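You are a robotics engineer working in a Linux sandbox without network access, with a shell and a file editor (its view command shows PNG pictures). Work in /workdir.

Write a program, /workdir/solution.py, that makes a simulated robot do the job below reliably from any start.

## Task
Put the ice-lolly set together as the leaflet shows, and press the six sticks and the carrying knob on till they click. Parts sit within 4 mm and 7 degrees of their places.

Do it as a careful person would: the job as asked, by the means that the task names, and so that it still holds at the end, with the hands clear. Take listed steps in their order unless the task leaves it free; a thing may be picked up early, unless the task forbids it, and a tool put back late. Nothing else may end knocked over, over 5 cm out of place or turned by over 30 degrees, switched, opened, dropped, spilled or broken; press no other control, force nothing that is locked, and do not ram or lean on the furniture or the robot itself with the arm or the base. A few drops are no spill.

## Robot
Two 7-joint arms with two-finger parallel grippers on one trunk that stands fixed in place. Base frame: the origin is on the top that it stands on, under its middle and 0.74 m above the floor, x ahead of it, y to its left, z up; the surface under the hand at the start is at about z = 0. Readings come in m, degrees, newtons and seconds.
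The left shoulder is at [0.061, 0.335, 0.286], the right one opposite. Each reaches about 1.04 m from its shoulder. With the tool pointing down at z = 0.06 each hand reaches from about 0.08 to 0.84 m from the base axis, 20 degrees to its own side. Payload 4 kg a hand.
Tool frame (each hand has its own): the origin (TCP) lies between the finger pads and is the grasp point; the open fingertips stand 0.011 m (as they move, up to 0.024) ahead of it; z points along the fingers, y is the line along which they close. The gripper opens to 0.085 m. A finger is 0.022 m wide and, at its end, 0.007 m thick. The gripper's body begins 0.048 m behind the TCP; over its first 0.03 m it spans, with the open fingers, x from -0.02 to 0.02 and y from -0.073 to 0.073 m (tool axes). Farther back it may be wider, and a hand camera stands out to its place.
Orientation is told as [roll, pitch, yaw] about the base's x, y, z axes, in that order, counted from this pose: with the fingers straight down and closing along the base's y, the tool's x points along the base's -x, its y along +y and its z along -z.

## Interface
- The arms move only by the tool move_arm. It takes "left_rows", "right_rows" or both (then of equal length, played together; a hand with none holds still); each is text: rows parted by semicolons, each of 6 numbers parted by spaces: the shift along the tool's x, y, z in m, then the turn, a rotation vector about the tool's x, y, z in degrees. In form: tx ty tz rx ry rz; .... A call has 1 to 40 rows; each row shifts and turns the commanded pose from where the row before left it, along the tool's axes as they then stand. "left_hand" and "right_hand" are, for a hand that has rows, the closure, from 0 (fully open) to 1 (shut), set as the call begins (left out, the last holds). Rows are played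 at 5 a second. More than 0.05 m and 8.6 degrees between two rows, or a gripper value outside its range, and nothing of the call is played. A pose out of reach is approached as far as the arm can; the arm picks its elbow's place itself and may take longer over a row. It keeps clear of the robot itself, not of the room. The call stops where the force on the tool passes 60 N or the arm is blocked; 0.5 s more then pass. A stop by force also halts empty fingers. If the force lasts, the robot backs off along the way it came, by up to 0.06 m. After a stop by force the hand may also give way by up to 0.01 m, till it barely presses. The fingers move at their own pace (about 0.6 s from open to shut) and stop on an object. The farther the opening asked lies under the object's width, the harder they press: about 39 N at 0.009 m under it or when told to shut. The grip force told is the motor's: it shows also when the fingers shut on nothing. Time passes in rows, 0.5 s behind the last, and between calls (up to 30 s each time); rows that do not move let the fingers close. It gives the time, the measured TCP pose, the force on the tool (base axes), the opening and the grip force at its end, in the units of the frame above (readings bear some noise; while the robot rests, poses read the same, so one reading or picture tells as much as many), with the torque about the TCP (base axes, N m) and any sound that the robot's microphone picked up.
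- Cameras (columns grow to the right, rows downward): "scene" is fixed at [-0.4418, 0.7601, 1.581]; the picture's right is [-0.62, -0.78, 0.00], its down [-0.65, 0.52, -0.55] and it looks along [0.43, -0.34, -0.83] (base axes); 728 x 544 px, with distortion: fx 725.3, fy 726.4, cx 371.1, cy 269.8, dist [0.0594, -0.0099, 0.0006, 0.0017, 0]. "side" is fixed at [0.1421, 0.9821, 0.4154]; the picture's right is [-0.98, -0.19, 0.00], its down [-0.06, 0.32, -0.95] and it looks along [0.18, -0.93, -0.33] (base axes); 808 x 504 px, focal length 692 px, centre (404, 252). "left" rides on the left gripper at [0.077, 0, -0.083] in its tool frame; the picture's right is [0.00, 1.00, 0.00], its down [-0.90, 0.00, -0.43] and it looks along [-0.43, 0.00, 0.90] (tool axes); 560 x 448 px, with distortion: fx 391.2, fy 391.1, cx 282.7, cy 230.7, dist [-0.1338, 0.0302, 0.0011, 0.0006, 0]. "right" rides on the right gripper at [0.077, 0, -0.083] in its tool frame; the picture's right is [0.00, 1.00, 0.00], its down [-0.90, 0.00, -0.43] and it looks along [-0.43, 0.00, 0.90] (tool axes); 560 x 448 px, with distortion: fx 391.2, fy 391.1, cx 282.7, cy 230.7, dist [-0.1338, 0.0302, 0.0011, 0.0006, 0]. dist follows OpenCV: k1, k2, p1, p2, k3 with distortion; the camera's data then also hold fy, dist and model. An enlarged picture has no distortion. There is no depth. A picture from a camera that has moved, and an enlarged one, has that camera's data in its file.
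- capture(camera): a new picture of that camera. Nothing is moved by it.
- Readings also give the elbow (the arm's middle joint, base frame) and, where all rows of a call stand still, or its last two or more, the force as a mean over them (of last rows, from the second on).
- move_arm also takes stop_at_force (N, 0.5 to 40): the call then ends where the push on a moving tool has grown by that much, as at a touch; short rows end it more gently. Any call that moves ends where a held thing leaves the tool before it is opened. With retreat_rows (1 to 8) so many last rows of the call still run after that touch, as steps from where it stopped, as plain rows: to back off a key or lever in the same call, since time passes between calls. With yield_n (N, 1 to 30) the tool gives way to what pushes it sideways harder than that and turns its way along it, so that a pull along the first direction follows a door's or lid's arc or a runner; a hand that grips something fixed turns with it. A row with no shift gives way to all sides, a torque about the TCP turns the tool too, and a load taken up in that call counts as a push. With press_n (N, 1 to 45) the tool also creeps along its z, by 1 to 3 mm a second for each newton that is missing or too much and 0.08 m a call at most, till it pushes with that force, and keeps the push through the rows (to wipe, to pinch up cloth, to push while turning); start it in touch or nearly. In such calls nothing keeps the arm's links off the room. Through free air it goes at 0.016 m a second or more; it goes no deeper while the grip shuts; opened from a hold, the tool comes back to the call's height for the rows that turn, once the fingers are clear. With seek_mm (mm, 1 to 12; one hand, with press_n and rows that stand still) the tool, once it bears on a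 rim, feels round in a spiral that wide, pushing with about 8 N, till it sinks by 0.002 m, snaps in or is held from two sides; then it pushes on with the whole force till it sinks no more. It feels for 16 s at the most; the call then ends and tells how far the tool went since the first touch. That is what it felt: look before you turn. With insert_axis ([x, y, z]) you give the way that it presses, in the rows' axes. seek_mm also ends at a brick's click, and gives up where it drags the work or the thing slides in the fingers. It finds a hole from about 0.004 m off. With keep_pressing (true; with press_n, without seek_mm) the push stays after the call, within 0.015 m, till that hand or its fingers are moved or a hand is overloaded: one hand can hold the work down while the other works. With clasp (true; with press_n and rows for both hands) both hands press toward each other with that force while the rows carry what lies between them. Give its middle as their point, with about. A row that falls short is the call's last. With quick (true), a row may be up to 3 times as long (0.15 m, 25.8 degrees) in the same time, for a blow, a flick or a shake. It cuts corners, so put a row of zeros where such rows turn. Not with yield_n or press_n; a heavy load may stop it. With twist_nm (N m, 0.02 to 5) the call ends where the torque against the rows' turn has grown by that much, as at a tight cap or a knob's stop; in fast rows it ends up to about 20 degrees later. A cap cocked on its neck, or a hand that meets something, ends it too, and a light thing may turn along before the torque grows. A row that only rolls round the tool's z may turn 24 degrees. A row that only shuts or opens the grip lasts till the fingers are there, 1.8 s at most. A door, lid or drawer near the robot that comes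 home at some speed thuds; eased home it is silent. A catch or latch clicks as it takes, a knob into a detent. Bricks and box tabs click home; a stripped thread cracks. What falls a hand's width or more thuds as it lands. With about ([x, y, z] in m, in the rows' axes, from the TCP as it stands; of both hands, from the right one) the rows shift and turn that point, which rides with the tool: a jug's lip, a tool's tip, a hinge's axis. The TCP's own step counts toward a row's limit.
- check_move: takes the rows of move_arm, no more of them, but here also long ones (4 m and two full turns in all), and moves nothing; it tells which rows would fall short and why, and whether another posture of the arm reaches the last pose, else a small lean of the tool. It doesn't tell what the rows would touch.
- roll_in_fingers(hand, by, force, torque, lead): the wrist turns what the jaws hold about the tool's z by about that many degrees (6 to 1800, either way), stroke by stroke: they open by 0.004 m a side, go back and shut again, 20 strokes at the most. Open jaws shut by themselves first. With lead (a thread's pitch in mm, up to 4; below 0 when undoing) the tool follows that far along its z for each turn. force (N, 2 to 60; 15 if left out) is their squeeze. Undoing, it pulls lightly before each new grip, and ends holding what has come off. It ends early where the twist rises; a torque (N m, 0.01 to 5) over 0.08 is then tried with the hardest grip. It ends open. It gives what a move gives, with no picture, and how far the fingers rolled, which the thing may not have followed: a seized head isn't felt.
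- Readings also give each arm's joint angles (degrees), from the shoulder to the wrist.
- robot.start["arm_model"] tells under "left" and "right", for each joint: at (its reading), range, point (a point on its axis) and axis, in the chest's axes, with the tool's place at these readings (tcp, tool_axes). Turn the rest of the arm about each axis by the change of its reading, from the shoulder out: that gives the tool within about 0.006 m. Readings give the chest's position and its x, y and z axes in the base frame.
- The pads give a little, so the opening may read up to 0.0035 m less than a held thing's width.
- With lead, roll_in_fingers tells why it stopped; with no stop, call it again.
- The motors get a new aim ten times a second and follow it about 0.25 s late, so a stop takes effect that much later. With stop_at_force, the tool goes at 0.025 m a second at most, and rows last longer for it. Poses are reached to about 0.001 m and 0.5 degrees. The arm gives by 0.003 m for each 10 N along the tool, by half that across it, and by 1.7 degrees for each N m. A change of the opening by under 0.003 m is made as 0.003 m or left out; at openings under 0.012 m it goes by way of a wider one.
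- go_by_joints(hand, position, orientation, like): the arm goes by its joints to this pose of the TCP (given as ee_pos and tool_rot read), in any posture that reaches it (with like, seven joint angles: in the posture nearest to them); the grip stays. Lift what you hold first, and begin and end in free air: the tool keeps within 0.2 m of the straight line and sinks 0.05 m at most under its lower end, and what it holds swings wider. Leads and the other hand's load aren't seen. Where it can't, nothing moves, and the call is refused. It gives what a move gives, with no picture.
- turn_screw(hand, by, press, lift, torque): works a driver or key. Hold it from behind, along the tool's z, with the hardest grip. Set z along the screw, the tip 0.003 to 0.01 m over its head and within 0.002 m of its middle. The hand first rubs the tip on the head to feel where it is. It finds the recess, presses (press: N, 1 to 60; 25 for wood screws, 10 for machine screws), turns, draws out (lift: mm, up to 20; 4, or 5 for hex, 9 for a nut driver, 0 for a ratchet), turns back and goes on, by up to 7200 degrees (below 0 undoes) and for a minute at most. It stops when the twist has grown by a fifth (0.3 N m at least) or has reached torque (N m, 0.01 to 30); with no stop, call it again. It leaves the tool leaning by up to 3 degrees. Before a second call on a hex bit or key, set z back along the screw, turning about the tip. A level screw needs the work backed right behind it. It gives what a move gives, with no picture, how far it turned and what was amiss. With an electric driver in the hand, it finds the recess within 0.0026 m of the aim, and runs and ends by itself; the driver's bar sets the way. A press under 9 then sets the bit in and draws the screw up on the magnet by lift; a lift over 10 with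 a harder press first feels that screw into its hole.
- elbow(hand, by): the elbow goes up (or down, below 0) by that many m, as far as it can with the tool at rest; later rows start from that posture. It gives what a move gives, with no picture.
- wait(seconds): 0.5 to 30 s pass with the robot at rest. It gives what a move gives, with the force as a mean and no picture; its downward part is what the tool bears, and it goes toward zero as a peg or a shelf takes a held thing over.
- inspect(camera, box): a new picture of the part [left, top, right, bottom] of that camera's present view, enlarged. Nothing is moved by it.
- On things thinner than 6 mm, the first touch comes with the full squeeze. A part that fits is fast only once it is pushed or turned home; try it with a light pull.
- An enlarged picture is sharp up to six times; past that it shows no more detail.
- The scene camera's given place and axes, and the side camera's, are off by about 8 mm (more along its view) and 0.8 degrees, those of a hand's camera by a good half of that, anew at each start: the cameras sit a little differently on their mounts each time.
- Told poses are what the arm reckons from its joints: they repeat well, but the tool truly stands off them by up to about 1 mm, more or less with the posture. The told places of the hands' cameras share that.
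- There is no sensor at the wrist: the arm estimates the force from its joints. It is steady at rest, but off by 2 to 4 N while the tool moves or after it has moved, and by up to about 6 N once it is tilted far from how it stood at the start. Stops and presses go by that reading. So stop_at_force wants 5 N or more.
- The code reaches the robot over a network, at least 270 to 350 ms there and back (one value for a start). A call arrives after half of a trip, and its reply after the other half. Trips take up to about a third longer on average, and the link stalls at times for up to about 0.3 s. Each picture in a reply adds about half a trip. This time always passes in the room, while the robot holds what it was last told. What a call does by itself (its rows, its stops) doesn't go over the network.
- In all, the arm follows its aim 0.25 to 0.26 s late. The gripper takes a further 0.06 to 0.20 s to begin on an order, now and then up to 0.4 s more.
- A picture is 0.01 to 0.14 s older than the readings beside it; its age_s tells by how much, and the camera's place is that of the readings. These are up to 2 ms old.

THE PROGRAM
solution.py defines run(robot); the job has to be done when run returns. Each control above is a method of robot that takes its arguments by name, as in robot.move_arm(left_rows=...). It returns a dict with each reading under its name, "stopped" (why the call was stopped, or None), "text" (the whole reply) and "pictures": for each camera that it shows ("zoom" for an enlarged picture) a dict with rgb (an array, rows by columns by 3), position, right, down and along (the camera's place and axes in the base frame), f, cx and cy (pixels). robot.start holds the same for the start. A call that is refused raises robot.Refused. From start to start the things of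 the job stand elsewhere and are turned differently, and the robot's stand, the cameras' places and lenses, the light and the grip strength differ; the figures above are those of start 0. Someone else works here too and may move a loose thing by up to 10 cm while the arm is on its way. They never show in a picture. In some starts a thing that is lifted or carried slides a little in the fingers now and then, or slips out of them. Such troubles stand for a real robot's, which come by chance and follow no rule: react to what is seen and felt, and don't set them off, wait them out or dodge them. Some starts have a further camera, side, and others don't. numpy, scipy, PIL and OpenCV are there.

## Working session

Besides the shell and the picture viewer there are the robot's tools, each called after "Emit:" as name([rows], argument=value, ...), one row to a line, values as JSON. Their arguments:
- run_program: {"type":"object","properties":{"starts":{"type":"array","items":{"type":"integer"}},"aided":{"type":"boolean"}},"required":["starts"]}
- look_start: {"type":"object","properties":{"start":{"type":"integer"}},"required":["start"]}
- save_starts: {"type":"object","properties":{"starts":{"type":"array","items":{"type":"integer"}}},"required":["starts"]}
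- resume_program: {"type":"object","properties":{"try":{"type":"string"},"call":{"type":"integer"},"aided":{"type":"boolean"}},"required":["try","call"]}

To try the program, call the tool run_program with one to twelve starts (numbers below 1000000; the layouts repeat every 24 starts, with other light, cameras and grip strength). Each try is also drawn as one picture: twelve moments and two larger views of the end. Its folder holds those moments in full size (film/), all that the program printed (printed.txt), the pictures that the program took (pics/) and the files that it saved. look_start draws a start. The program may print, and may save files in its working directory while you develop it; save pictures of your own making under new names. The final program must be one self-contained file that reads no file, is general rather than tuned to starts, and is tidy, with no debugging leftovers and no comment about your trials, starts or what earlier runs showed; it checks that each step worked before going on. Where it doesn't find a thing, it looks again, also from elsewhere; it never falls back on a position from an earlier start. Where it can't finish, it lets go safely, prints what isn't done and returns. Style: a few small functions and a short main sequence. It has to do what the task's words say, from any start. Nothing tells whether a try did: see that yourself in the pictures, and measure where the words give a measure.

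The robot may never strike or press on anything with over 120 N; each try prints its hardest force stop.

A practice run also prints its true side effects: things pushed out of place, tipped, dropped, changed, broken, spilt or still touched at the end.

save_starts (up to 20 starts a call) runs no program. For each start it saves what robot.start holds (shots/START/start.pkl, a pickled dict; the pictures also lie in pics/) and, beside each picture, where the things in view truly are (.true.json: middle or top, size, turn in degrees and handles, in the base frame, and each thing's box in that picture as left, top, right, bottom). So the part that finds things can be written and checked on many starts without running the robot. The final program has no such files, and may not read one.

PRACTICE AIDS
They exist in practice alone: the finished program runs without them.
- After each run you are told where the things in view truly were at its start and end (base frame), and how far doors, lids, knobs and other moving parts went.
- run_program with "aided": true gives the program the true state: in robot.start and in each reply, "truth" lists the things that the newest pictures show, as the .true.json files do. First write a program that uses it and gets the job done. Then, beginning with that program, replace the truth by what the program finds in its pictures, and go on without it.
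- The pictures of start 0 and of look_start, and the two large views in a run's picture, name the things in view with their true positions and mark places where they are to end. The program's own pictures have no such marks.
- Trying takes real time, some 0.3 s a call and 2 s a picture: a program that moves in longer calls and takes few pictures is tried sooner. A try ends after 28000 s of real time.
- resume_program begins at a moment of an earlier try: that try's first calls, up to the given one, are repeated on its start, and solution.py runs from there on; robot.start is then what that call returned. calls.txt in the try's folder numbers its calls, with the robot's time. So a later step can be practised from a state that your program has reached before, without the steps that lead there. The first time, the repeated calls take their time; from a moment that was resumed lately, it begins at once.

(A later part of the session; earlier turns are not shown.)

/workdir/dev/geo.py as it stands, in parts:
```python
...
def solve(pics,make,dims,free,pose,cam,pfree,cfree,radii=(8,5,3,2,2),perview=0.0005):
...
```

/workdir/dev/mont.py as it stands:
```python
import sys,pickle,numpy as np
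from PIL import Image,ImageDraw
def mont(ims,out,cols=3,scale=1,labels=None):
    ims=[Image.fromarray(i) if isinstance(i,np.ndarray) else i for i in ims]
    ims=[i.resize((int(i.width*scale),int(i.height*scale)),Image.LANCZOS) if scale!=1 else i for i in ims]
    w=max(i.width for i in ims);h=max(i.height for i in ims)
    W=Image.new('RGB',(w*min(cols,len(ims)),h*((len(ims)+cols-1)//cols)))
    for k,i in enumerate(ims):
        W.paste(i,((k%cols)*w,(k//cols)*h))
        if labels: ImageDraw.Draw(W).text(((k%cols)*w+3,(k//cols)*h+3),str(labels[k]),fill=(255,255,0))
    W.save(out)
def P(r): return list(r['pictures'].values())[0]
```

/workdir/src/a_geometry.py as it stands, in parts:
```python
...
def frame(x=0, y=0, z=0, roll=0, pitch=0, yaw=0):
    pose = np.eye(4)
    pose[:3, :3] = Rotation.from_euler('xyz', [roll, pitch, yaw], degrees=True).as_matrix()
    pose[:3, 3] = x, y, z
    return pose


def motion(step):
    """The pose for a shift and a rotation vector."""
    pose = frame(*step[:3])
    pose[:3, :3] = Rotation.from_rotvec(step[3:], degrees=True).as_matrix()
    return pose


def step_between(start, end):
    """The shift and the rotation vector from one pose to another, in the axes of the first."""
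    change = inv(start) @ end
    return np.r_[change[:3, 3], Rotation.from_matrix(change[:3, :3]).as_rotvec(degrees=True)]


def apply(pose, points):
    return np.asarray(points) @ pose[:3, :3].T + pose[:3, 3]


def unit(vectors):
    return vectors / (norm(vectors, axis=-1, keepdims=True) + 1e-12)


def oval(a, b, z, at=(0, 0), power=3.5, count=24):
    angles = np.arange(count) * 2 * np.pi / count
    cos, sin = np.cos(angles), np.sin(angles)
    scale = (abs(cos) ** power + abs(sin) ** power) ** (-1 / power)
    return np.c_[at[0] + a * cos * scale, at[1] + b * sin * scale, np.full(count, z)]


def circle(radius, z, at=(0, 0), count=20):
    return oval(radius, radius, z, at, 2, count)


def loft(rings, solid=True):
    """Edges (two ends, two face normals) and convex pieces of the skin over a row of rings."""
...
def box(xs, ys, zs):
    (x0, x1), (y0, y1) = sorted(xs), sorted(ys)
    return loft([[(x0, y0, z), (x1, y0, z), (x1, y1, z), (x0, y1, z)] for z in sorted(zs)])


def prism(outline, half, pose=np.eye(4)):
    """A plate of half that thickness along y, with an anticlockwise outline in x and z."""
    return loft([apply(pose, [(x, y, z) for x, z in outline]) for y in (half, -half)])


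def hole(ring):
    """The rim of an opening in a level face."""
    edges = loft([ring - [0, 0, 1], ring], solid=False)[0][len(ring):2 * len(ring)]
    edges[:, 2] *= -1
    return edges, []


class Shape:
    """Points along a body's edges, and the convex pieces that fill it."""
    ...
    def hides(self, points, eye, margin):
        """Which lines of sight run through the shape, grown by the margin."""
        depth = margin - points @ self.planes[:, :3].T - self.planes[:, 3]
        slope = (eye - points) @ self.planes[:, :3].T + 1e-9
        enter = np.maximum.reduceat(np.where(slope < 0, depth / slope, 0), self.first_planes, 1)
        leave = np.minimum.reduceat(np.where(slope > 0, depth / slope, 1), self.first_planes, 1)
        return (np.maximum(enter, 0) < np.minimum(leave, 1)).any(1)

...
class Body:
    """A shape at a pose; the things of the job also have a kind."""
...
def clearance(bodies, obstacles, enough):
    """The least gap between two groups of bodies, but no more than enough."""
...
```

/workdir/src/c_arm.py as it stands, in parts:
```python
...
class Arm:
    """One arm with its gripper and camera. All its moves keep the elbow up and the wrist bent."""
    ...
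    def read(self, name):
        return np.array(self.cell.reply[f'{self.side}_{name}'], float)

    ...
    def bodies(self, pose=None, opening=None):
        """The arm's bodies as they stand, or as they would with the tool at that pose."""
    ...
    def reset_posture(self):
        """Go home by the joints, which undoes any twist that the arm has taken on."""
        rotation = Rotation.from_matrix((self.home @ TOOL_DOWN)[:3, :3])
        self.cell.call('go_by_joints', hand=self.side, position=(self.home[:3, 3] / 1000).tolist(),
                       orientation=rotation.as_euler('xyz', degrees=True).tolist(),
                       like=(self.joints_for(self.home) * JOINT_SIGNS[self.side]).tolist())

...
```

View /workdir/v/a.png

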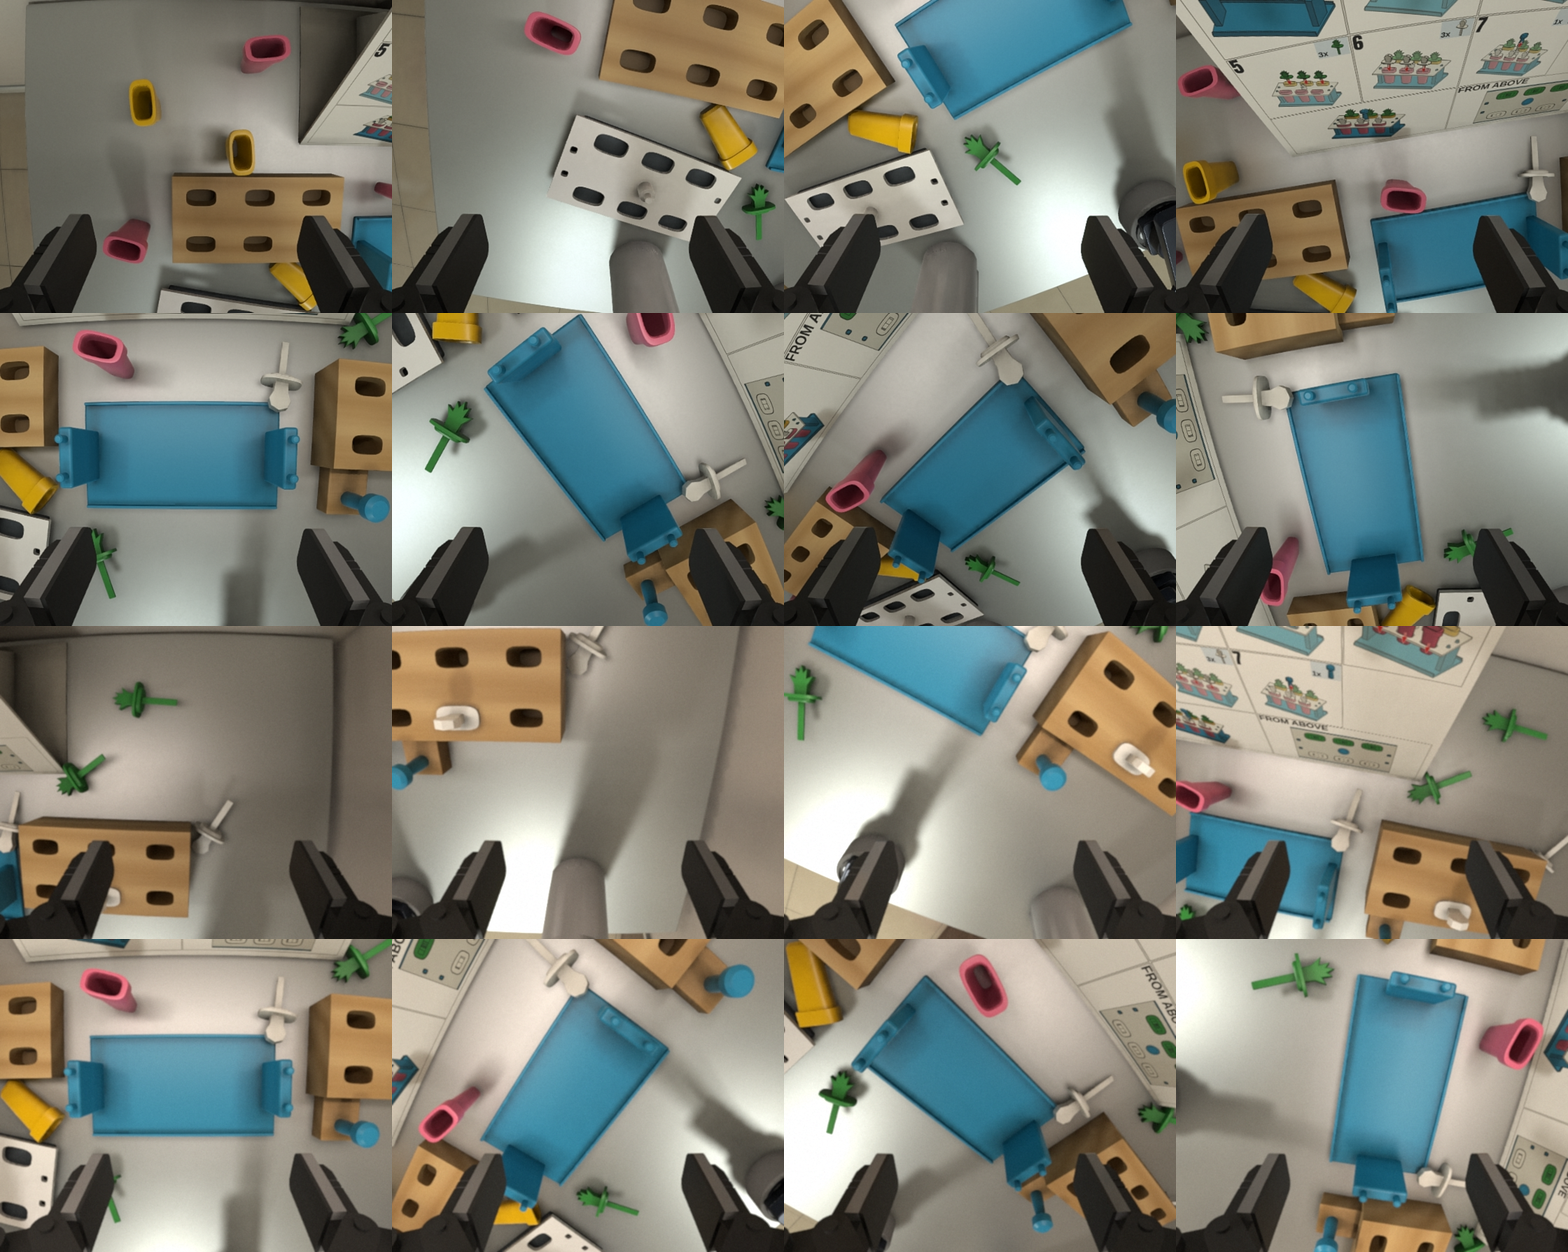

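```bash
cd /workdir/src; cat > b_kinds.py <<'E'
# ---------------------------------------------------------------- the things of the job

class Kind:
    """A sort of thing: its shape, its colour, and the heights and tilts at which it can rest."""

    def __init__(self, name, colour, count, parts, rests, turns=180):
        self.name, self.colour, self.count, self.rests, self.turns = name, colour, count, rests, turns
        self.shape = Shape(parts)
        self.large = self.shape.radius > 100


def stand_parts():
    parts = [box((-120, 120), (-65, 65), (0, 5))]
    for side in (1, -1):
        parts += [box((-120, 120), (side * 61.5, side * 64.5), (5, 13.5)),
                  box((side * 102, side * 114), (-29, 29), (5, 84))]
    return parts + [loft([circle(r, z, peg, 12) for r, z in ((4, 84), (4, 96), (2.7, 98))]) for peg in PEGS]


def rack_parts():
    return ([box((-120, 120), (-62, 62), (0, 6)),
             loft([circle(r, z) for r, z in ((10, 6), (10, 26), (5, 26), (5, 37.3), (4.1, 38))])]
            + [hole(oval(21.9, 12.35, 6, slot)) for slot in SLOTS]
            + [hole(oval(4.63, 4.63, 6, peg, 20, 8)) for peg in PEGS])


def mould_parts():
    rings = (16.2, 8.4, 0), (20.8, 11.8, 70), (24.5, 13.45, 70), (24.5, 13.45, 86)
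    return [loft([oval(*ring) for ring in rings]), hole(oval(19.15, 10.5, 86))]


def stick_parts(half_handle):
    rings = (15.25, 7.7, -5), (16.9, 8.5, -3), (16.9, 8.5, 0), (24.25, 13.25, 0), (24.25, 13.25, 3.8)
    handle = half_handle + [(-x, z) for x, z in half_handle[-2::-1]]
    return [loft([oval(*ring) for ring in rings]), box((-4.5, 4.5), (-1.2, 1.2), (-54, -5)), prism(handle, 4.7)]


def knob_parts():
    return [loft([circle(r, z) for r, z in ((8.9, 0), (8.9, 14), (6.4, 45.8), (14, 45.8), (14, 57.7), (9.1, 62))])]


def block_parts(height):
    holes = [hole(oval(20, 11, height, at)) for at in product((-75, 0, 75), (-31, 31))]
    return [box((-112, 112), (-58, 58), (0, height))] + holes


PEGS = list(product((-108, 108), (-18, 18)))
SLOTS = list(product((0, -66, 66), (-40, 40)))
GREEN_HANDLE = [(8, 3.8), (8.6, 16.3), (15.4, 27.4), (7, 23.9), (7.75, 36.2), (3, 30.8), (0, 40.5)]
WHITE_HANDLE = [(7.85, 3.8), (8.9, 15.7), (12.9, 26.1), (9.4, 35.2), (0, 39)]
MOULD_RESTS = (4, 0), (8.4, 86)
STICK_RESTS = (13, 102), (13, 78), (62, 0)

STAND = Kind('stand', 'blue', 1, stand_parts(), [(0, 0)])
LEAFLET = Kind('leaflet', 'white', 1, [prism([(-96, 0), (96, 0), (96, 265)], 210)], [(0, 0)], 360)
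MOULD_BLOCK = Kind('mould block', 'wood', 1, block_parts(36), [(0, 0)])
STICK_BLOCK = Kind('stick block', 'wood', 1, block_parts(62) + [box((-97, -53), (-115, -58), (0, 30))], [(0, 0)], 360)
RACK = Kind('rack', 'white', 1, rack_parts(), [(18, 0), (0, 0)])
YELLOW_MOULD = Kind('yellow mould', 'yellow', 3, mould_parts(), MOULD_RESTS)
PINK_MOULD = Kind('pink mould', 'pink', 3, mould_parts(), MOULD_RESTS)
GREEN_STICK = Kind('green stick', 'green', 3, stick_parts(GREEN_HANDLE), STICK_RESTS)
WHITE_STICK = Kind('white stick', 'white', 3, stick_parts(WHITE_HANDLE), STICK_RESTS)
KNOB = Kind('knob', 'blue', 1, knob_parts(), [(30, 0), (0, 0), (9, 84)], 1)


E
cat > b_vision.py <<'E'
# ---------------------------------------------------------------- seeing

# hue from, hue to, saturation from, saturation to
COLOURS = {'blue': (175, 225, 0.25, 1), 'green': (85, 165, 0.25, 1), 'pink': (315, 368, 0.25, 1),
           'yellow': (36, 62, 0.55, 1), 'wood': (15, 42, 0.3, 0.85), 'white': (0, 400, 0, 0.28)}
BEARINGS = 12
# How far a fit may stray from its guess: three shifts and three turns.
ON_TABLE = np.array([30, 30, 0.01, 0.01, 0.01, 10])
RESTING = np.array([10, 10, 3, 3, 3, 10])
CAMERA_SLACK = np.array([6, 6, 8, 1, 1, 1])


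def grown(image, radius):
    return cv2.dilate(image, cv2.getStructuringElement(cv2.MORPH_ELLIPSE, (2 * radius + 1, 2 * radius + 1)))


class View:
    """A picture of a hand camera, with what is needed to lay shapes over it."""

    def __init__(self, picture, arm):
        self.arm, self.picture, self.maps = arm, picture, {}
        self.told = frame(*np.array(picture['position']) * 1000)
        self.told[:3, :3] = Rotation.from_matrix(np.c_[picture['right'], picture['down'], picture['along']]).as_matrix()
        self.size = np.array(picture['rgb'].shape[1::-1])
        self.image = cv2.GaussianBlur(np.sqrt(picture['rgb'].astype(np.float32) / 255), (0, 0), 0.8)
        other = arm.cell.partner(arm)
        self.blockers = arm.bodies()[:1] + other.bodies()

    @property
    def pose(self):
        return self.told @ self.arm.camera_error

    @property
    def eye(self):
        return self.pose[:3, 3]

    def project(self, points):
        seen, lens = apply(inv(self.pose), points), self.picture
        x, y = (seen[..., i] / np.maximum(seen[..., 2], 1) for i in (0, 1))
        k1, k2, p1, p2 = lens['dist'][:4]
        square = np.minimum(x * x + y * y, 1.5)
        scale = 1 + k1 * square + k2 * square ** 2
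        column = lens['f'] * (x * scale + 2 * p1 * x * y + p2 * (square + 2 * x * x)) + lens['cx']
        row = lens['fy'] * (y * scale + 2 * p2 * x * y + p1 * (square + 2 * y * y)) + lens['cy']
        return np.stack([column, row], -1) - 0.5

    def shows(self, points, others):
        """Which points lie in the picture with nothing in front of them."""
        pixels = self.project(points)
        shown = ((pixels > 4) & (pixels < self.size - 5)).all(1)
        sight = unit(points - self.eye)
        for body in self.blockers + others:
            towards = body.centre - self.eye
            near = np.flatnonzero(shown & (norm(np.cross(sight, towards), axis=1) < body.shape.radius + 2))
            if len(near):
                local, margin = inv(body.pose), -0.3 if body.kind else 1.5
                shown[near] = ~body.shape.hides(apply(local, points[near]), apply(local, self.eye), margin)
        return shown

    def sample(self, image, pixels, *layer):
        columns, rows = (np.clip(pixels[..., i] + 0.5, 0, self.size[i] - 1).astype(int) for i in (0, 1))
        return image[(*layer, rows, columns)]

    @cached_property
    def hsv(self):
        rgb = self.image ** 2
        greys = rgb[(rgb.min(2) > 0.7 * rgb.max(2)) & (abs(rgb.max(2) - 0.55) < 0.35)]
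        cast = np.median(greys, 0) if len(greys) > 2000 else np.ones(3, np.float32)
        return cv2.cvtColor(rgb * (cast.mean() / cast), cv2.COLOR_RGB2HSV)

    def near_colour(self, colour, radius):
        if (colour, radius) not in self.maps:
            hue, saturation, value = cv2.split(self.hsv)
            low, high, pale, full = COLOURS[colour]
            mask = ((hue - low) % 360 <= high - low) & (saturation >= pale) & (saturation <= full)
            mask &= value > (0.25 if colour == 'white' else 0.1)
            self.maps[colour, radius] = grown(mask.astype(np.uint8), radius)
        return self.maps[colour, radius]

    @cached_property
    def edges(self):
        """For each bearing across an edge, how surely there is such an edge at each pixel (0 to 1)."""
        right, down = (cv2.Sobel(self.image, cv2.CV_32F, *order, scale=1 / 8) for order in ((1, 0), (0, 1)))
        xx, xy, yy = (cv2.GaussianBlur((a * b).sum(2), (0, 0), 1) for a, b in ((right, right), (right, down), (down, down)))
        angles = np.arange(BEARINGS, dtype=np.float32)[:, None, None] * 2 * np.pi / BEARINGS
        agreement = ((xx - yy) * np.cos(angles) + 2 * xy * np.sin(angles)) / (xx + yy + 1e-9)
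        return np.clip((np.sqrt(xx + yy) - 0.003) / 0.008, 0, 1) * np.clip(agreement, 0, 1) ** 2

    def bearings(self, points, tangents):
        along = self.project(points + tangents) - self.project(points)
        return np.round(np.arctan2(along[:, 0], -along[:, 1]) * BEARINGS / np.pi).astype(int) % BEARINGS

    def outline(self, body, most=400):
        index = body.shape.outline(apply(inv(body.pose), self.eye), most)
        return apply(body.pose, body.shape.points[index]), body.shape.tangents[index] @ body.pose[:3, :3].T

    def match(self, body, others, reach):
        """For each edge point that shows: the way across the edge, the distance to the picture's edge, a weight."""
        points, tangents = self.outline(body)
        shown = self.shows(points, others)
        if shown.sum() < 5:
            return np.zeros((0, 3)), np.zeros((0, 3)), *np.zeros((3, 0))
        points, across = points[shown], unit(np.cross(points - self.eye, tangents))[shown]
        pixels = self.project(points)
        along = unit(self.project(points + tangents[shown]) - pixels)
        normal = along[:, ::-1] * [1, -1]
        scale = ((self.project(points + across) - pixels) * normal).sum(1)
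        radius = max(2, round(reach * np.median(abs(scale))))
        offsets = np.arange(-radius - 1, radius + 1.1, 0.5)
        lines = (pixels[:, None] + offsets[:, None] * normal[:, None]).astype(np.float32)
        profile = sum(cv2.remap(self.image, lines + np.float32(shift * along[:, None]), None, cv2.INTER_LINEAR)
                      for shift in (-1.5, 0, 1.5)) / 3
        slope = norm(profile[:, 2:] - profile[:, :-2], axis=2)
        before, here, after = slope[:, :-2], slope[:, 1:-1], slope[:, 2:]
        merit = np.sqrt(here) * ((here > before) & (here >= after)) * np.exp(-(offsets[2:-2] / radius) ** 2)
        merit *= self.sample(self.near_colour(body.kind.colour, 3), lines[:, 2:-2])
        best = np.arange(len(points)), merit.argmax(1)
        shift = 0.25 * (before - after)[best] / np.minimum((before - 2 * here + after)[best], -1e-9)
        weight = np.clip((here[best] - 0.004) / 0.015, 0, 1) * (merit[best] > 0)
        return points, across, (offsets[2:-2][best[1]] + np.clip(shift, -0.5, 0.5)) / scale, abs(scale), weight


def fit(body, views, others, slack, reaches, pivot=None, calibrate=False):
    """The body moved so that its edges lie on those of the pictures; may also mend the camera's place."""
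    pivot = frame(*body.centre) if pivot is None else pivot
    guess, state = inv(pivot) @ body.pose, np.zeros(12)
    stiffness = np.r_[slack, CAMERA_SLACK if calibrate else np.full(6, 1e-6)] ** -2.0
    for reach in reaches:
        equations = []
        for view in views:
            points, across, misfit, scale, weight = view.match(body, others, reach)
            rows = [np.c_[across @ at[:3, :3], np.radians(np.cross(points - at[:3, 3], across) @ at[:3, :3])]
                    for at in (pivot @ frame(*state[:3]), view.pose)]
            equations.append(np.c_[np.c_[rows[0], -rows[1], misfit] * scale[:, None], weight,
                                   np.maximum(0.5, reach * scale / 4)])
        equations = np.concatenate(equations)
        rows, (misfit, weight, spread) = equations[:, :12], equations[:, 12:].T
        step = np.zeros(12)
        for _ in range(4):
            trusted = rows.T * weight / (1 + ((misfit - rows @ step) / spread) ** 2) / (4 * spread) ** 2
            step = np.linalg.solve(trusted @ rows + np.diag(stiffness), trusted @ misfit - stiffness * state)
        state += step
        body = body.at(pivot @ motion(state[:6]) @ guess)
        if calibrate:
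            views[0].arm.camera_error = views[0].arm.camera_error @ motion(step[6:])
    return body


def support(body, views, others):
    """The share of the body's edges that the pictures bear out; 0 where too little of it shows."""
    found = shown = 0
    for view in views:
        points, _, misfit, scale, weight = view.match(body, others, 2.5)
        if len(points) > len(view.outline(body)[0]) / 5:
            found += (weight / (1 + (misfit / np.maximum(0.7, 1.1 / scale)) ** 4)).sum()
            shown += len(points)
    return found / (shown + 20)


def guesses(kind, view, others, region, most=6):
    """Rough poses at which the kind's outline lies on edges of its colour."""
    stride = 8 if kind.large else 4
    response = np.array([cv2.blur(grown(layer, stride // 2), (stride + 1, stride + 1))
                         for layer in view.edges * view.near_colour(kind.colour, 2)])
    response -= 0.5 * response.mean(0)
    busy = cv2.blur(response.max(0), (25, 25))
    grid = np.stack(np.meshgrid(*(np.arange(*limits, stride) for limits in region), [0.0]), -1).reshape(-1, 3)
    results = []
    for height, tilt in kind.rests:
        rest = frame(z=height, roll=tilt)
        middle = apply(rest, kind.shape.centre)
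        spots = grid + [0, 0, middle[2]]
        if kind.large:
            spots = spots[view.sample(view.near_colour(kind.colour, 15), view.project(spots)) > 0]
        else:
            spots = spots[view.sample(busy, view.project(spots)) > 0.15]
        spots = spots[view.shows(spots, others)]
        tiles = np.unique(spots[:, :2] // (16 * stride), axis=0, return_inverse=True)[1].ravel()
        for tile, yaw in product(np.unique(tiles), np.arange(0, 360 if tilt else kind.turns, 85 * stride / kind.shape.radius)):
            group, turned = spots[tiles == tile], frame(yaw=yaw) @ frame(*-middle) @ rest
            centre = group.mean(0)
            points, tangents = view.outline(Body(kind.shape, frame(*centre) @ turned), 80)
            pixels = view.project(points + (group - centre)[:, None])
            inside = ((pixels > 0) & (pixels < view.size - 1)).all(2)
            scores = (view.sample(response, pixels, view.bearings(points, tangents)) * inside).mean(1)
            results.append((scores.max(), frame(*group[scores.argmax()]) @ turned))
    chosen = []
    for score, pose in sorted(results, key=lambda result: -result[0]):
        if score < 0.15 or len(chosen) == most:
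            break
        steps = [step_between(other.pose, pose) for other in chosen]
        if all(norm(step[:3]) > 4 * stride or norm(step[3:]) > 22 for step in steps):
            chosen.append(Body(kind.shape, pose, kind))
    return chosen


E
cd ..; cat > dev/off.py <<'E'
"""offline harness"""
import sys,glob,pickle,json,time,os
sys.path.insert(0,'/workdir/dev'); os.chdir('/workdir')
from mont import mont
exec(compile(''.join(open(f).read() for f in sorted(glob.glob('src/[a-e]_*.py'))),'ALL','exec'))
np.set_printoptions(suppress=True,linewidth=200,precision=2)
class FakeCell:
    def __init__(s): s.arms=[Arm(s,'left'),Arm(s,'right')]
    def partner(s,a): return s.arms[a is s.arms[0]]
def load(folder):
    c=FakeCell(); vs=[]
    for e in pickle.load(open(folder+'/log.pkl','rb')):
        c.reply=e['reply']; v=View(e['pic'],c.arms[e['side']=='right']); v.tag=e['tag']; vs.append(v)
    return c,vs
NAMES={'lolly stand':STAND,'lolly rack':RACK,'yellow lolly mould':YELLOW_MOULD,'pink lolly mould':PINK_MOULD,'green lolly stick':GREEN_STICK,'white lolly stick':WHITE_STICK,'carrying knob':KNOB,'leaflet':LEAFLET,'mould block':MOULD_BLOCK,'stick block':STICK_BLOCK}
def truebody(t):
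    k=NAMES[t['name']]; p=frame(*np.array(t['centre'])*1000,roll=t['tilt'],yaw=t['yaw']+(90 if k is LEAFLET else 0))@frame(*-k.shape.centre)
    return Body(k.shape,p,k)
def truth(s):
    things={}
    for f in glob.glob(f'shots/{s%24}/pics/*.true.json'):
        for t in json.load(open(f))['things']: things[(t['name'],tuple(t['centre']))]=t
    return [truebody(t) for t in things.values() if t['name'] in NAMES]
def draw(v,bodies,others=None,scale=1):
    im=cv2.resize(v.picture['rgb'],None,fx=scale,fy=scale,interpolation=cv2.INTER_CUBIC)
    for b in bodies:
        p,_=v.outline(b,2000); p=p[v.shows(p,[o for o in (bodies if others is None else others) if o is not b])]
        for u in (v.project(p)+.5)*scale-.5: cv2.circle(im,(int(u[0]*16),int(u[1]*16)),8,(255,0,0),-1,cv2.LINE_AA,4)
    return im
def show(p): return np.r_[p[:3,3],Rotation.from_matrix(p[:3,:3]).as_euler('xyz',degrees=True)].round(1)
TABLE=((40,720),(-560,680))
E
cat > dev/v1.py <<'E'
from off import *
for s in range(12):
    c,vs=load(glob.glob(f'runs/008_start{s}')[0]); T=truth(s); st=[b for b in T if b.kind is STAND][0]
    for a in c.arms:
        t=time.time(); mine=[v for v in vs if v.arm is a]; cal=[v for v in mine if v.tag=='cal']
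        g=guesses(STAND,cal[0],[],TABLE,1)[0]; t1=time.time()-t
        b=fit(g,mine,[],ON_TABLE,(14,14,10,10,7,5,3,2,1.5,1.5,1),calibrate=True)
        print(s,a.side,'guess',step_between(st.pose,g.pose)[[0,1]].round(),'fit',(b.pose[:3,3]-st.pose[:3,3])[:2],round((show(b.pose)[5]-show(st.pose)[5]+90)%180-90,2),'cam',step_between(np.eye(4),a.camera_error),np.array([support(b,[v],[]) for v in mine]),'%.1f %.1f'%(t1,time.time()-t))
    if s==0: mont([draw(v,T) for v in vs if v.tag=='survey'],'v/a.png',3)
E
python3 dev/v1.py
```

```text
0 left guess [-2.  1.] fit [ 0.63 -0.29] -0.1 cam [ 1.2  -1.04  9.3  -0.58  0.42 -0.26] [0.   0.   0.79 0.7  0.8  0.77 0.74 0.77] 0.5 1.0
0 right guess [ 6. -7.] fit [ 0.01 -0.11] 0.0 cam [-4.29 -3.41 -4.    0.32  0.07 -0.39] [0.   0.   0.75 0.71 0.74 0.81 0.7  0.82] 0.4 0.9
1 left guess [-2.  3.] fit [-0.2  0.2] -0.1 cam [ 1.37  0.5   3.16 -0.47  0.18 -0.04] [0.   0.   0.83 0.58 0.83 0.75 0.64 0.76] 0.4 0.9
1 right guess [-2. -5.] fit [ 0.05 -0.21] 0.0 cam [-0.2  -3.21  4.2  -0.17  0.35 -0.1 ] [0.   0.   0.76 0.64 0.81 0.73 0.63 0.8 ] 0.5 0.9
2 left guess [-2. -7.] fit [-0.27  1.2 ] 0.0 cam [ 1.1  -2.55  0.27  0.09 -0.09  0.25] [0.   0.   0.68 0.72 0.69 0.79 0.71 0.79] 0.3 0.8
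2 right guess [-2.  9.] fit [0.5  0.25] 0.0 cam [-2.41  1.72 -8.9  -0.77 -0.21  0.06] [0.   0.   0.75 0.78 0.81 0.81 0.75 0.85] 0.3 0.8
3 left guess [-2.  1.] fit [0.59 1.05] 0.0 cam [ 0.87 -1.92 -5.14  0.11  0.24 -0.35] [0.   0.   0.76 0.71 0.76 0.8  0.69 0.8 ] 0.3 0.9
3 right guess [6. 1.] fit [-0.3  -0.04] 0.0 cam [-0.87 -0.8   8.95  0.07 -0.39  0.19] [0.   0.   0.66 0.72 0.79 0.78 0.7  0.83] 0.4 0.8
4 left guess [ 4. -4.] fit [-0.56 -0.81] -0.6 cam [-0.22 -2.35 -8.82  0.26 -0.3   0.29] [0.   0.   0.77 0.74 0.8  0.81 0.72 0.82] 0.4 0.9
4 right guess [-4. -4.] fit [-0.08 -1.08] -0.6 cam [3.84 1.12 1.27 0.23 0.17 0.07] [0.   0.   0.81 0.72 0.78 0.79 0.73 0.79] 0.3 0.9
5 left guess [-2.  1.] fit [-0.3  -1.52] -0.2 cam [ 5.73  1.78  2.73 -0.12  0.04 -0.22] [0.   0.   0.72 0.66 0.76 0.76 0.72 0.78] 0.3 0.9
5 right guess [-2.  1.] fit [ 0.63 -0.23] 0.1 cam [-0.38 -2.07 10.52 -0.29 -0.14  0.3 ] [0.   0.   0.68 0.7  0.77 0.76 0.69 0.83] 0.3 0.8
6 left guess [-2.  1.] fit [-0.91 -0.32] -0.1 cam [-0.03 -0.62  8.02 -0.13  0.1  -0.37] [0.   0.   0.69 0.69 0.76 0.77 0.68 0.76] 0.4 0.9
6 right guess [-2. -7.] fit [0.23 0.15] 0.0 cam [-2.23 -3.32 -8.87  0.12  0.34 -0.12] [0.   0.   0.66 0.64 0.63 0.66 0.67 0.79] 0.4 0.9
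7 left guess [ 8. -7.] fit [ 0.1  -1.13] 0.3 cam [-2.4  -3.39  3.73  0.01 -0.63  0.32] [0.   0.   0.72 0.7  0.79 0.78 0.74 0.8 ] 0.4 0.9
7 right guess [0. 1.] fit [ 0.25 -0.24] 0.4 cam [-0.78  2.41  4.78  0.21  0.43  0.18] [0.   0.   0.66 0.77 0.78 0.74 0.75 0.84] 0.3 0.8
8 left guess [-2.  1.] fit [0.   0.75] -0.1 cam [-1.54  1.56 -1.61  0.23  0.07  0.34] [0.   0.   0.75 0.7  0.75 0.77 0.67 0.77] 0.4 0.9
8 right guess [-2.  1.] fit [-0.73 -0.8 ] 0.0 cam [ 0.22 -1.69 -0.9  -0.06  0.36  0.23] [0.   0.   0.75 0.72 0.78 0.8  0.72 0.83] 0.4 0.9
9 left guess [-2.  3.] fit [-0.67  0.63] -0.6 cam [ 4.16 -0.11 12.14  0.26 -0.61  0.29] [0.   0.   0.73 0.74 0.8  0.72 0.68 0.82] 0.4 0.9
9 right guess [-9.  1.] fit [0.41 0.74] -0.5 cam [ 2.4   3.48 -5.38  0.04  0.59 -0.32] [0.   0.   0.73 0.76 0.83 0.81 0.77 0.78] 0.4 0.9
10 left guess [4. 1.] fit [-0.36  0.05] -0.3 cam [-0.05  0.66 -3.07  0.23  0.27 -0.09] [0.   0.   0.71 0.74 0.77 0.72 0.69 0.84] 0.4 0.9
10 right guess [-4.  1.] fit [ 0.5  -0.53] -0.2 cam [ 4.31  0.47 -2.06 -0.28 -0.06  0.13] [0.   0.   0.7  0.76 0.77 0.77 0.73 0.78] 0.4 0.9
11 left guess [-2. -5.] fit [ 0.13 -1.17] 0.0 cam [ 0.06 -4.57 -8.11 -0.13  0.26 -0.13] [0.   0.   0.8  0.59 0.83 0.75 0.66 0.77] 0.4 1.0
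11 right guess [-2. 11.] fit [ 0.75 -1.53] -0.2 cam [-0.44  3.59 -2.85 -0.39  0.13  0.42] [0.   0.   0.78 0.62 0.79 0.7  0.64 0.79] 0.5 1.0
```

View /workdir/v/a.png

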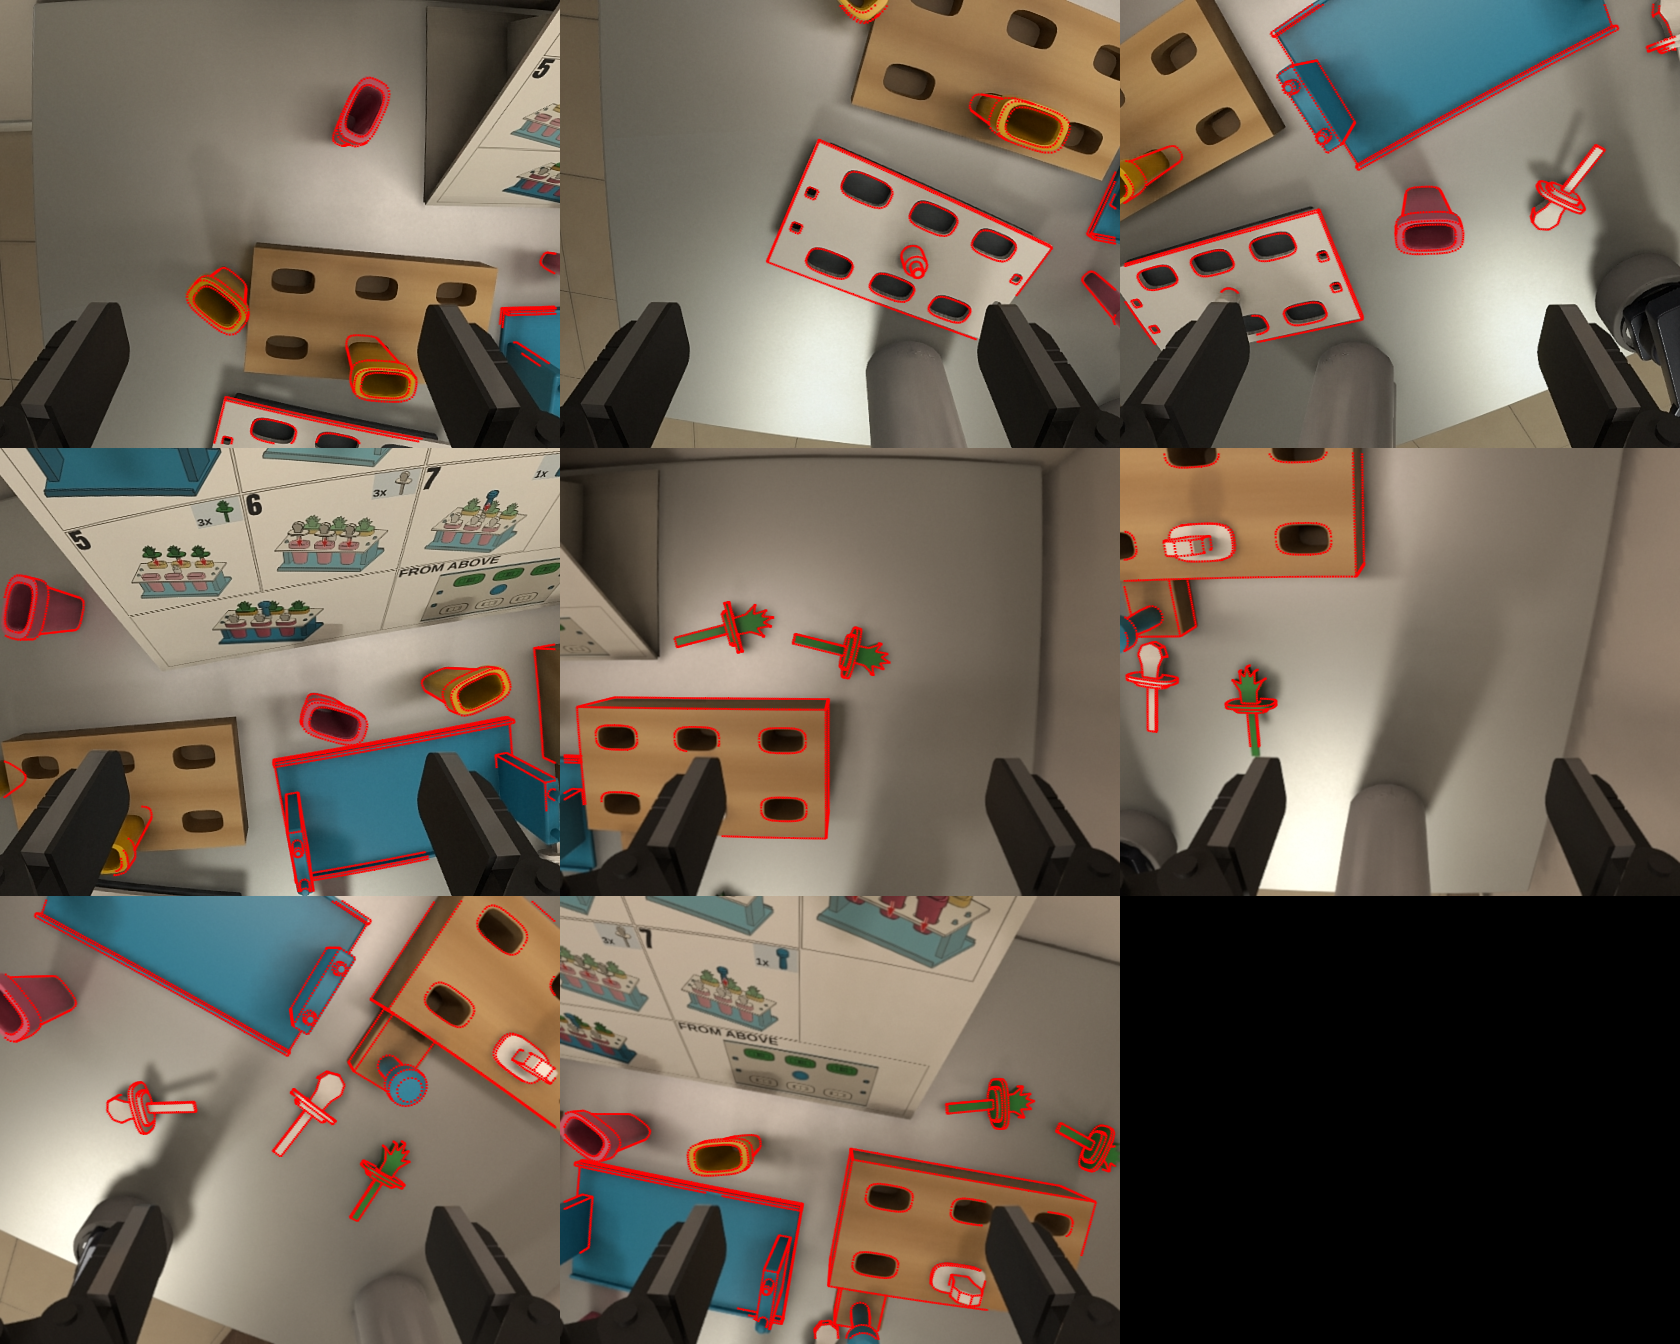

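```bash
cd /workdir; python3 - <<'E'
import re
s=open('src/b_vision.py').read()
a=s.index('def guesses'); 
s=s[:a]+'''def guesses(kind, view, others, region, most=6):
    """Rough poses at which the kind's outline lies on edges of its colour."""
    stride = 8 if kind.large else 4
    response = np.array([cv2.blur(grown(layer, stride // 2), (stride + 1, stride + 1))
                         for layer in view.edges * view.near_colour(kind.colour, 2)])
    response -= 0.5 * response.mean(0)
    promising = view.near_colour(kind.colour, 9) if kind.large else cv2.blur(response.max(0), (25, 25)) > 0.15
    results = []
    for height, tilt in kind.rests:
        spots = np.stack(np.meshgrid(*(np.arange(*limits, stride) for limits in region), [height]), -1).reshape(-1, 3)
        spots = spots[view.sample(promising, view.project(spots)) > 0]
        spots = spots[view.shows(spots + [0, 0, 0 if tilt else kind.shape.centre[2].clip(0) * 1.2 + 3], others)]
        tiles = np.unique(spots[:, :2] // (16 * stride), axis=0, return_inverse=True)[1].ravel()
        width = norm(apply(frame(roll=tilt), kind.shape.points)[:, :2], axis=1).max()
        for tile, yaw in product(np.unique(tiles), np.arange(*((0, 360) if tilt else kind.turns), 100 * stride / width)):
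            group = spots[tiles == tile]
            middle = group.mean(0)
            points, tangents = view.outline(Body(kind.shape, frame(*middle, roll=tilt, yaw=yaw)), 80)
            pixels = view.project(points + (group - middle)[:, None])
            inside = ((pixels > 0) & (pixels < view.size - 1)).all(2)
            scores = (view.sample(response, pixels, view.bearings(points, tangents)) * inside).mean(1)
            results.append((scores.max(), frame(*group[scores.argmax()], roll=tilt, yaw=yaw)))
    chosen = []
    for score, pose in sorted(results, key=lambda result: -result[0]):
        if score < 0.12 or len(chosen) == most:
            break
        if not any(alike(pose, other.pose, 4 * stride, 22) for other in chosen):
            chosen.append(Body(kind.shape, pose, kind))
    return chosen


def alike(pose, other, shift, turn):
    step = step_between(pose, other)
    return norm(step[:3]) < shift and norm(step[3:]) < turn


def find(kind, views, others, most, region=TABLE):
    """Up to so many things of the kind, among other things that are known."""
    rated = []
    for view in views:
        for guess in guesses(kind, view, others, region):
            if not any(alike(guess.pose, body.pose, 5, 8) for _, body in rated):
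                slack, reaches = (LEVEL, (10, 7, 4, 2, 1.5)) if kind.large else (RESTING, (5, 4, 3, 2, 1.5))
                body = fit(guess, views, others, slack, reaches)
                rated.append((support(body, views, others), body))
    found = []
    for score, body in sorted(rated, key=lambda pair: -pair[0]):
        rivals = [other for other in others + found if other.kind and other.kind.large == kind.large]
        if clearance([body], rivals, 0) > -3 and body.centre[2] > 0:
            body.score = score
            found.append(body)
    return found


'''
s=s.replace("ON_TABLE = np.array([30, 30, 0.01, 0.01, 0.01, 10])","LEVEL = np.array([30, 30, 0.01, 0.01, 0.01, 10])").replace("BEARINGS = 12\n","BEARINGS = 12\nTABLE = (40, 720), (-560, 680)\n")
open('src/b_vision.py','w').write(s)
s=open('src/b_kinds.py').read()
s=s.replace("turns=180):","turns=(0, 180)):").replace("[prism([(-96, 0), (96, 0), (96, 265)], 210)], [(0, 0)], 360)","[prism([(0, 0), (192, 0), (192, 265)], 210)], [(0, 0)], (-25, 25))").replace("[(0, 0)], 360)","[(0, 0)], (0, 360))").replace("(9, 84)], 1)","(9, 84)], (0, 1))")
open('src/b_kinds.py','w').write(s)
E
sed -i 's/^TABLE=.*//' dev/off.py
cat > dev/v2.py <<'E'
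from off import *
def err(b,T):
    c=[t for t in T if t.kind is b.kind]
    if not c: return 'no truth '+str(show(b.pose))
    t=min(c,key=lambda t:norm(t.centre-b.centre)); d=b.centre-t.centre
    if norm(d)>20: return 'FALSE? '+str(show(b.pose))
    ang=min(norm(step_between(t.pose@frame(yaw=y),b.pose)[3:]) for y in ((0,180) if b.kind is not KNOB else range(360)))
    return '%.0f,%.0f,%.0f/%.0f'%(*d,ang)
for s in map(int,sys.argv[1:]):
    c,vs=load(sorted(glob.glob(f'runs/00[89]_start{s}'))[-1]); T=truth(s); t0=time.time()
    for a in c.arms:
        mine=[v for v in vs if v.arm is a]; cal=[v for v in mine if v.tag=='cal']
        st=fit(guesses(STAND,cal[0],[],TABLE,1)[0],mine,[],LEVEL,(14,14,10,10,7,5,3,2,1.5,1.5,1),calibrate=True)
    known=[st]; sv=[v for v in vs if v.tag=='survey']; print('== start',s)
    for k in (LEAFLET,STICK_BLOCK,MOULD_BLOCK,RACK,YELLOW_MOULD,PINK_MOULD,KNOB,GREEN_STICK,WHITE_STICK):
        t=time.time(); f=find(k,sv,known,k.count); known+=f[:k.count]
        print(' ',k.name,'%.1fs'%(time.time()-t),'; '.join('%.2f %s'%(b.score,err(b,T)) for b in f[:k.count]),'| next %.2f'%(f[k.count].score if len(f)>k.count else 0))
    mont([draw(v,known) for v in sv],f'v/s{s}.png',3)
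E
python3 dev/v2.py 0 1 2 & python3 dev/v2.py 6 9 11 > /tmp/o2; wait; cat /tmp/o2
```

```text
== start 0
  leaflet 3.9s 0.60 no truth [503.8  70.5   0.   -0.    0.   -0.1] | next 0.58
  stick block 4.9s 0.60 -0,-0,-0/0 | next 0.56
  mould block 3.4s 0.81 no truth [400.2 334.9  -0.    0.   -0.   85.2] | next 0.48
  rack 13.2s 0.79 2,0,-0/0 | next 0.36
  yellow mould 2.9s 0.88 1,1,-1/1; 0.72 1,-1,-1/1; 0.72 1,-1,-1/1 | next 0.63
  pink mould 4.0s 0.87 1,1,-1/1; 0.87 1,1,-1/1; 0.76 1,-0,1/1 | next 0.76
  knob 5.5s 0.72 -0,0,-0/0 | next 0.43
  green stick 3.1s 0.80 1,0,-1/1; 0.79 -1,0,-1/1; 0.78 0,0,-1/1 | next 0.61
  white stick 34.9s 0.80 0,-0,0/2; 0.79 0,-0,-2/0; 0.79 0,-0,-2/0 | next 0.74
== start 1
  leaflet 4.7s 0.51 2,-1,-0/0 | next 0.46
  stick block 6.0s 0.62 no truth [ 356.1 -200.2   -0.    -0.    -0.   -89.9] | next 0.57
  mould block 3.7s 0.83 no truth [354.8 340.3  -0.   -0.   -0.   89.9] | next 0.82
  rack 13.4s 0.82 0,-0,-0/0 | next 0.26
  yellow mould 3.8s 0.73 -0,1,-1/1; 0.73 -0,1,1/1; 0.70 0,1,-1/1 | next 0.70
  pink mould 3.5s 0.90 -2,0,-2/1; 0.90 -2,0,-2/1; 0.90 -2,0,-2/1 | next 0.90
  knob 6.3s 0.77 0,-0,-0/0 | next 0.55
  green stick 3.9s 0.81 -1,-1,-2/1; 0.80 -1,0,-1/1; 0.79 -1,-0,-1/1 | next 0.30
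  white stick 41.0s 0.85 -0,-0,-1/0; 0.85 -0,-0,-1/0; 0.82 -1,-0,-0/1 | next 0.80
== start 2
  leaflet 4.0s 0.59 no truth [497.6  67.4  -0.    0.    0.   -1.3] | next 0.33
  stick block 5.7s 0.64 -0,1,-0/0 | next 0.61
  mould block 3.2s 0.80 no truth [404.4 340.9  -0.   -0.    0.   90. ] | next 0.80
  rack 13.6s 0.83 -0,1,-0/0 | next 0.31
  yellow mould 3.9s 0.63 -0,1,-1/1; 0.63 1,1,2/1; 0.60 -0,1,1/2 | next 0.60
  pink mould 3.1s 0.86 -0,1,0/1; 0.83 -1,1,-0/1; 0.74 -1,1,-1/1 | next 0.73
  knob 6.9s 0.84 0,0,-1/0 | next 0.46
  green stick 4.5s 0.83 0,0,-1/1; 0.79 -1,0,-3/1; 0.78 0,1,-0/1 | next 0.40
  white stick 39.0s 0.86 0,0,-1/0; 0.86 0,0,-1/0; 0.86 0,0,-1/0 | next 0.81
== start 6
  leaflet 4.0s 0.52 no truth [560.8 112.2  -0.    0.   -0.   -0.1] | next 0.49
  stick block 5.7s 0.55 0,-0,-0/1 | next 0.51
  mould block 3.6s 0.88 no truth [404.4 339.6  -0.   -0.   -0.   89.9] | next 0.88
  rack 13.7s 0.81 0,-0,-0/0 | next 0.45
  yellow mould 3.4s 0.83 -0,-0,-1/1; 0.83 -0,-0,-1/1; 0.80 -1,-0,-1/173 | next 0.59
  pink mould 3.6s 0.86 0,-1,-1/0; 0.86 0,-1,-1/0; 0.84 -0,0,-0/1 | next 0.84
  knob 6.1s 0.69 0,0,-0/1 | next 0.45
  green stick 4.3s 0.84 -1,0,-1/1; 0.79 1,-1,-0/1; 0.72 1,-0,-1/0 | next 0.27
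  white stick 37.1s 0.84 0,0,-1/1; 0.70 -0,1,-0/1; 0.51 -1,0,-3/23 | next 0.49
== start 9
  leaflet 4.6s 0.52 -1,-3,-1/0 | next 0.29
  stick block 6.2s 0.60 no truth [ 405.8 -249.3   -0.    -0.    -0.   -90. ] | next 0.60
  mould block 3.5s 0.72 no truth [404.2 290.   -0.   -0.   -0.   89.9] | next 0.34
  rack 13.9s 0.73 -0,0,-0/1 | next 0.73
  yellow mould 2.8s 0.70 -1,1,1/1; 0.65 -1,1,-1/1; 0.64 -1,1,-1/1 | next 0.53
  pink mould 2.7s 0.81 -1,0,-1/1; 0.73 -1,1,-1/1; 0.73 -1,1,-1/1 | next 0.66
  knob 5.5s 0.78 -0,1,-1/1 | next 0.38
  green stick 3.7s 0.84 -1,0,-0/155; 0.80 -0,1,-0/1; 0.68 -0,1,-1/5 | next 0.43
  white stick 36.6s 0.84 -0,0,-1/0; 0.83 -0,0,-1/0; 0.82 -0,1,-1/0 | next 0.82
== start 11
  leaflet 4.1s 0.48 no truth [397.7 380.1  -0.    0.   -0.    0.1] | next 0.41
  stick block 5.6s 0.58 -1,-0,-0/0 | next 0.53
  mould block 3.3s 0.90 no truth [339.7 326.5  -0.   -0.   -0.   90. ] | next 0.54
  rack 12.4s 0.83 0,-2,-0/0 | next 0.49
  yellow mould 3.5s 0.82 -0,-1,-2/1; 0.37 FALSE? [272.2 568.6   7.5  85.7   0.4 175.7]; 0.34 FALSE? [307.3 496.2   3.2   0.2   0.2  78.3] | next 0.25
  pink mould 5.7s 0.83 0,-1,-0/1; 0.81 0,-1,0/0; 0.81 0,-1,0/1 | next 0.61
  knob 7.3s 0.74 0,-1,1/0 | next 0.46
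  green stick 4.7s 0.84 -0,-1,-2/1; 0.84 -0,-1,-2/0; 0.79 0,-0,1/1 | next 0.45
  white stick 40.5s 0.79 -1,-1,0/2; 0.77 -0,-1,0/0; 0.73 1,-1,2/2 | next 0.64
```

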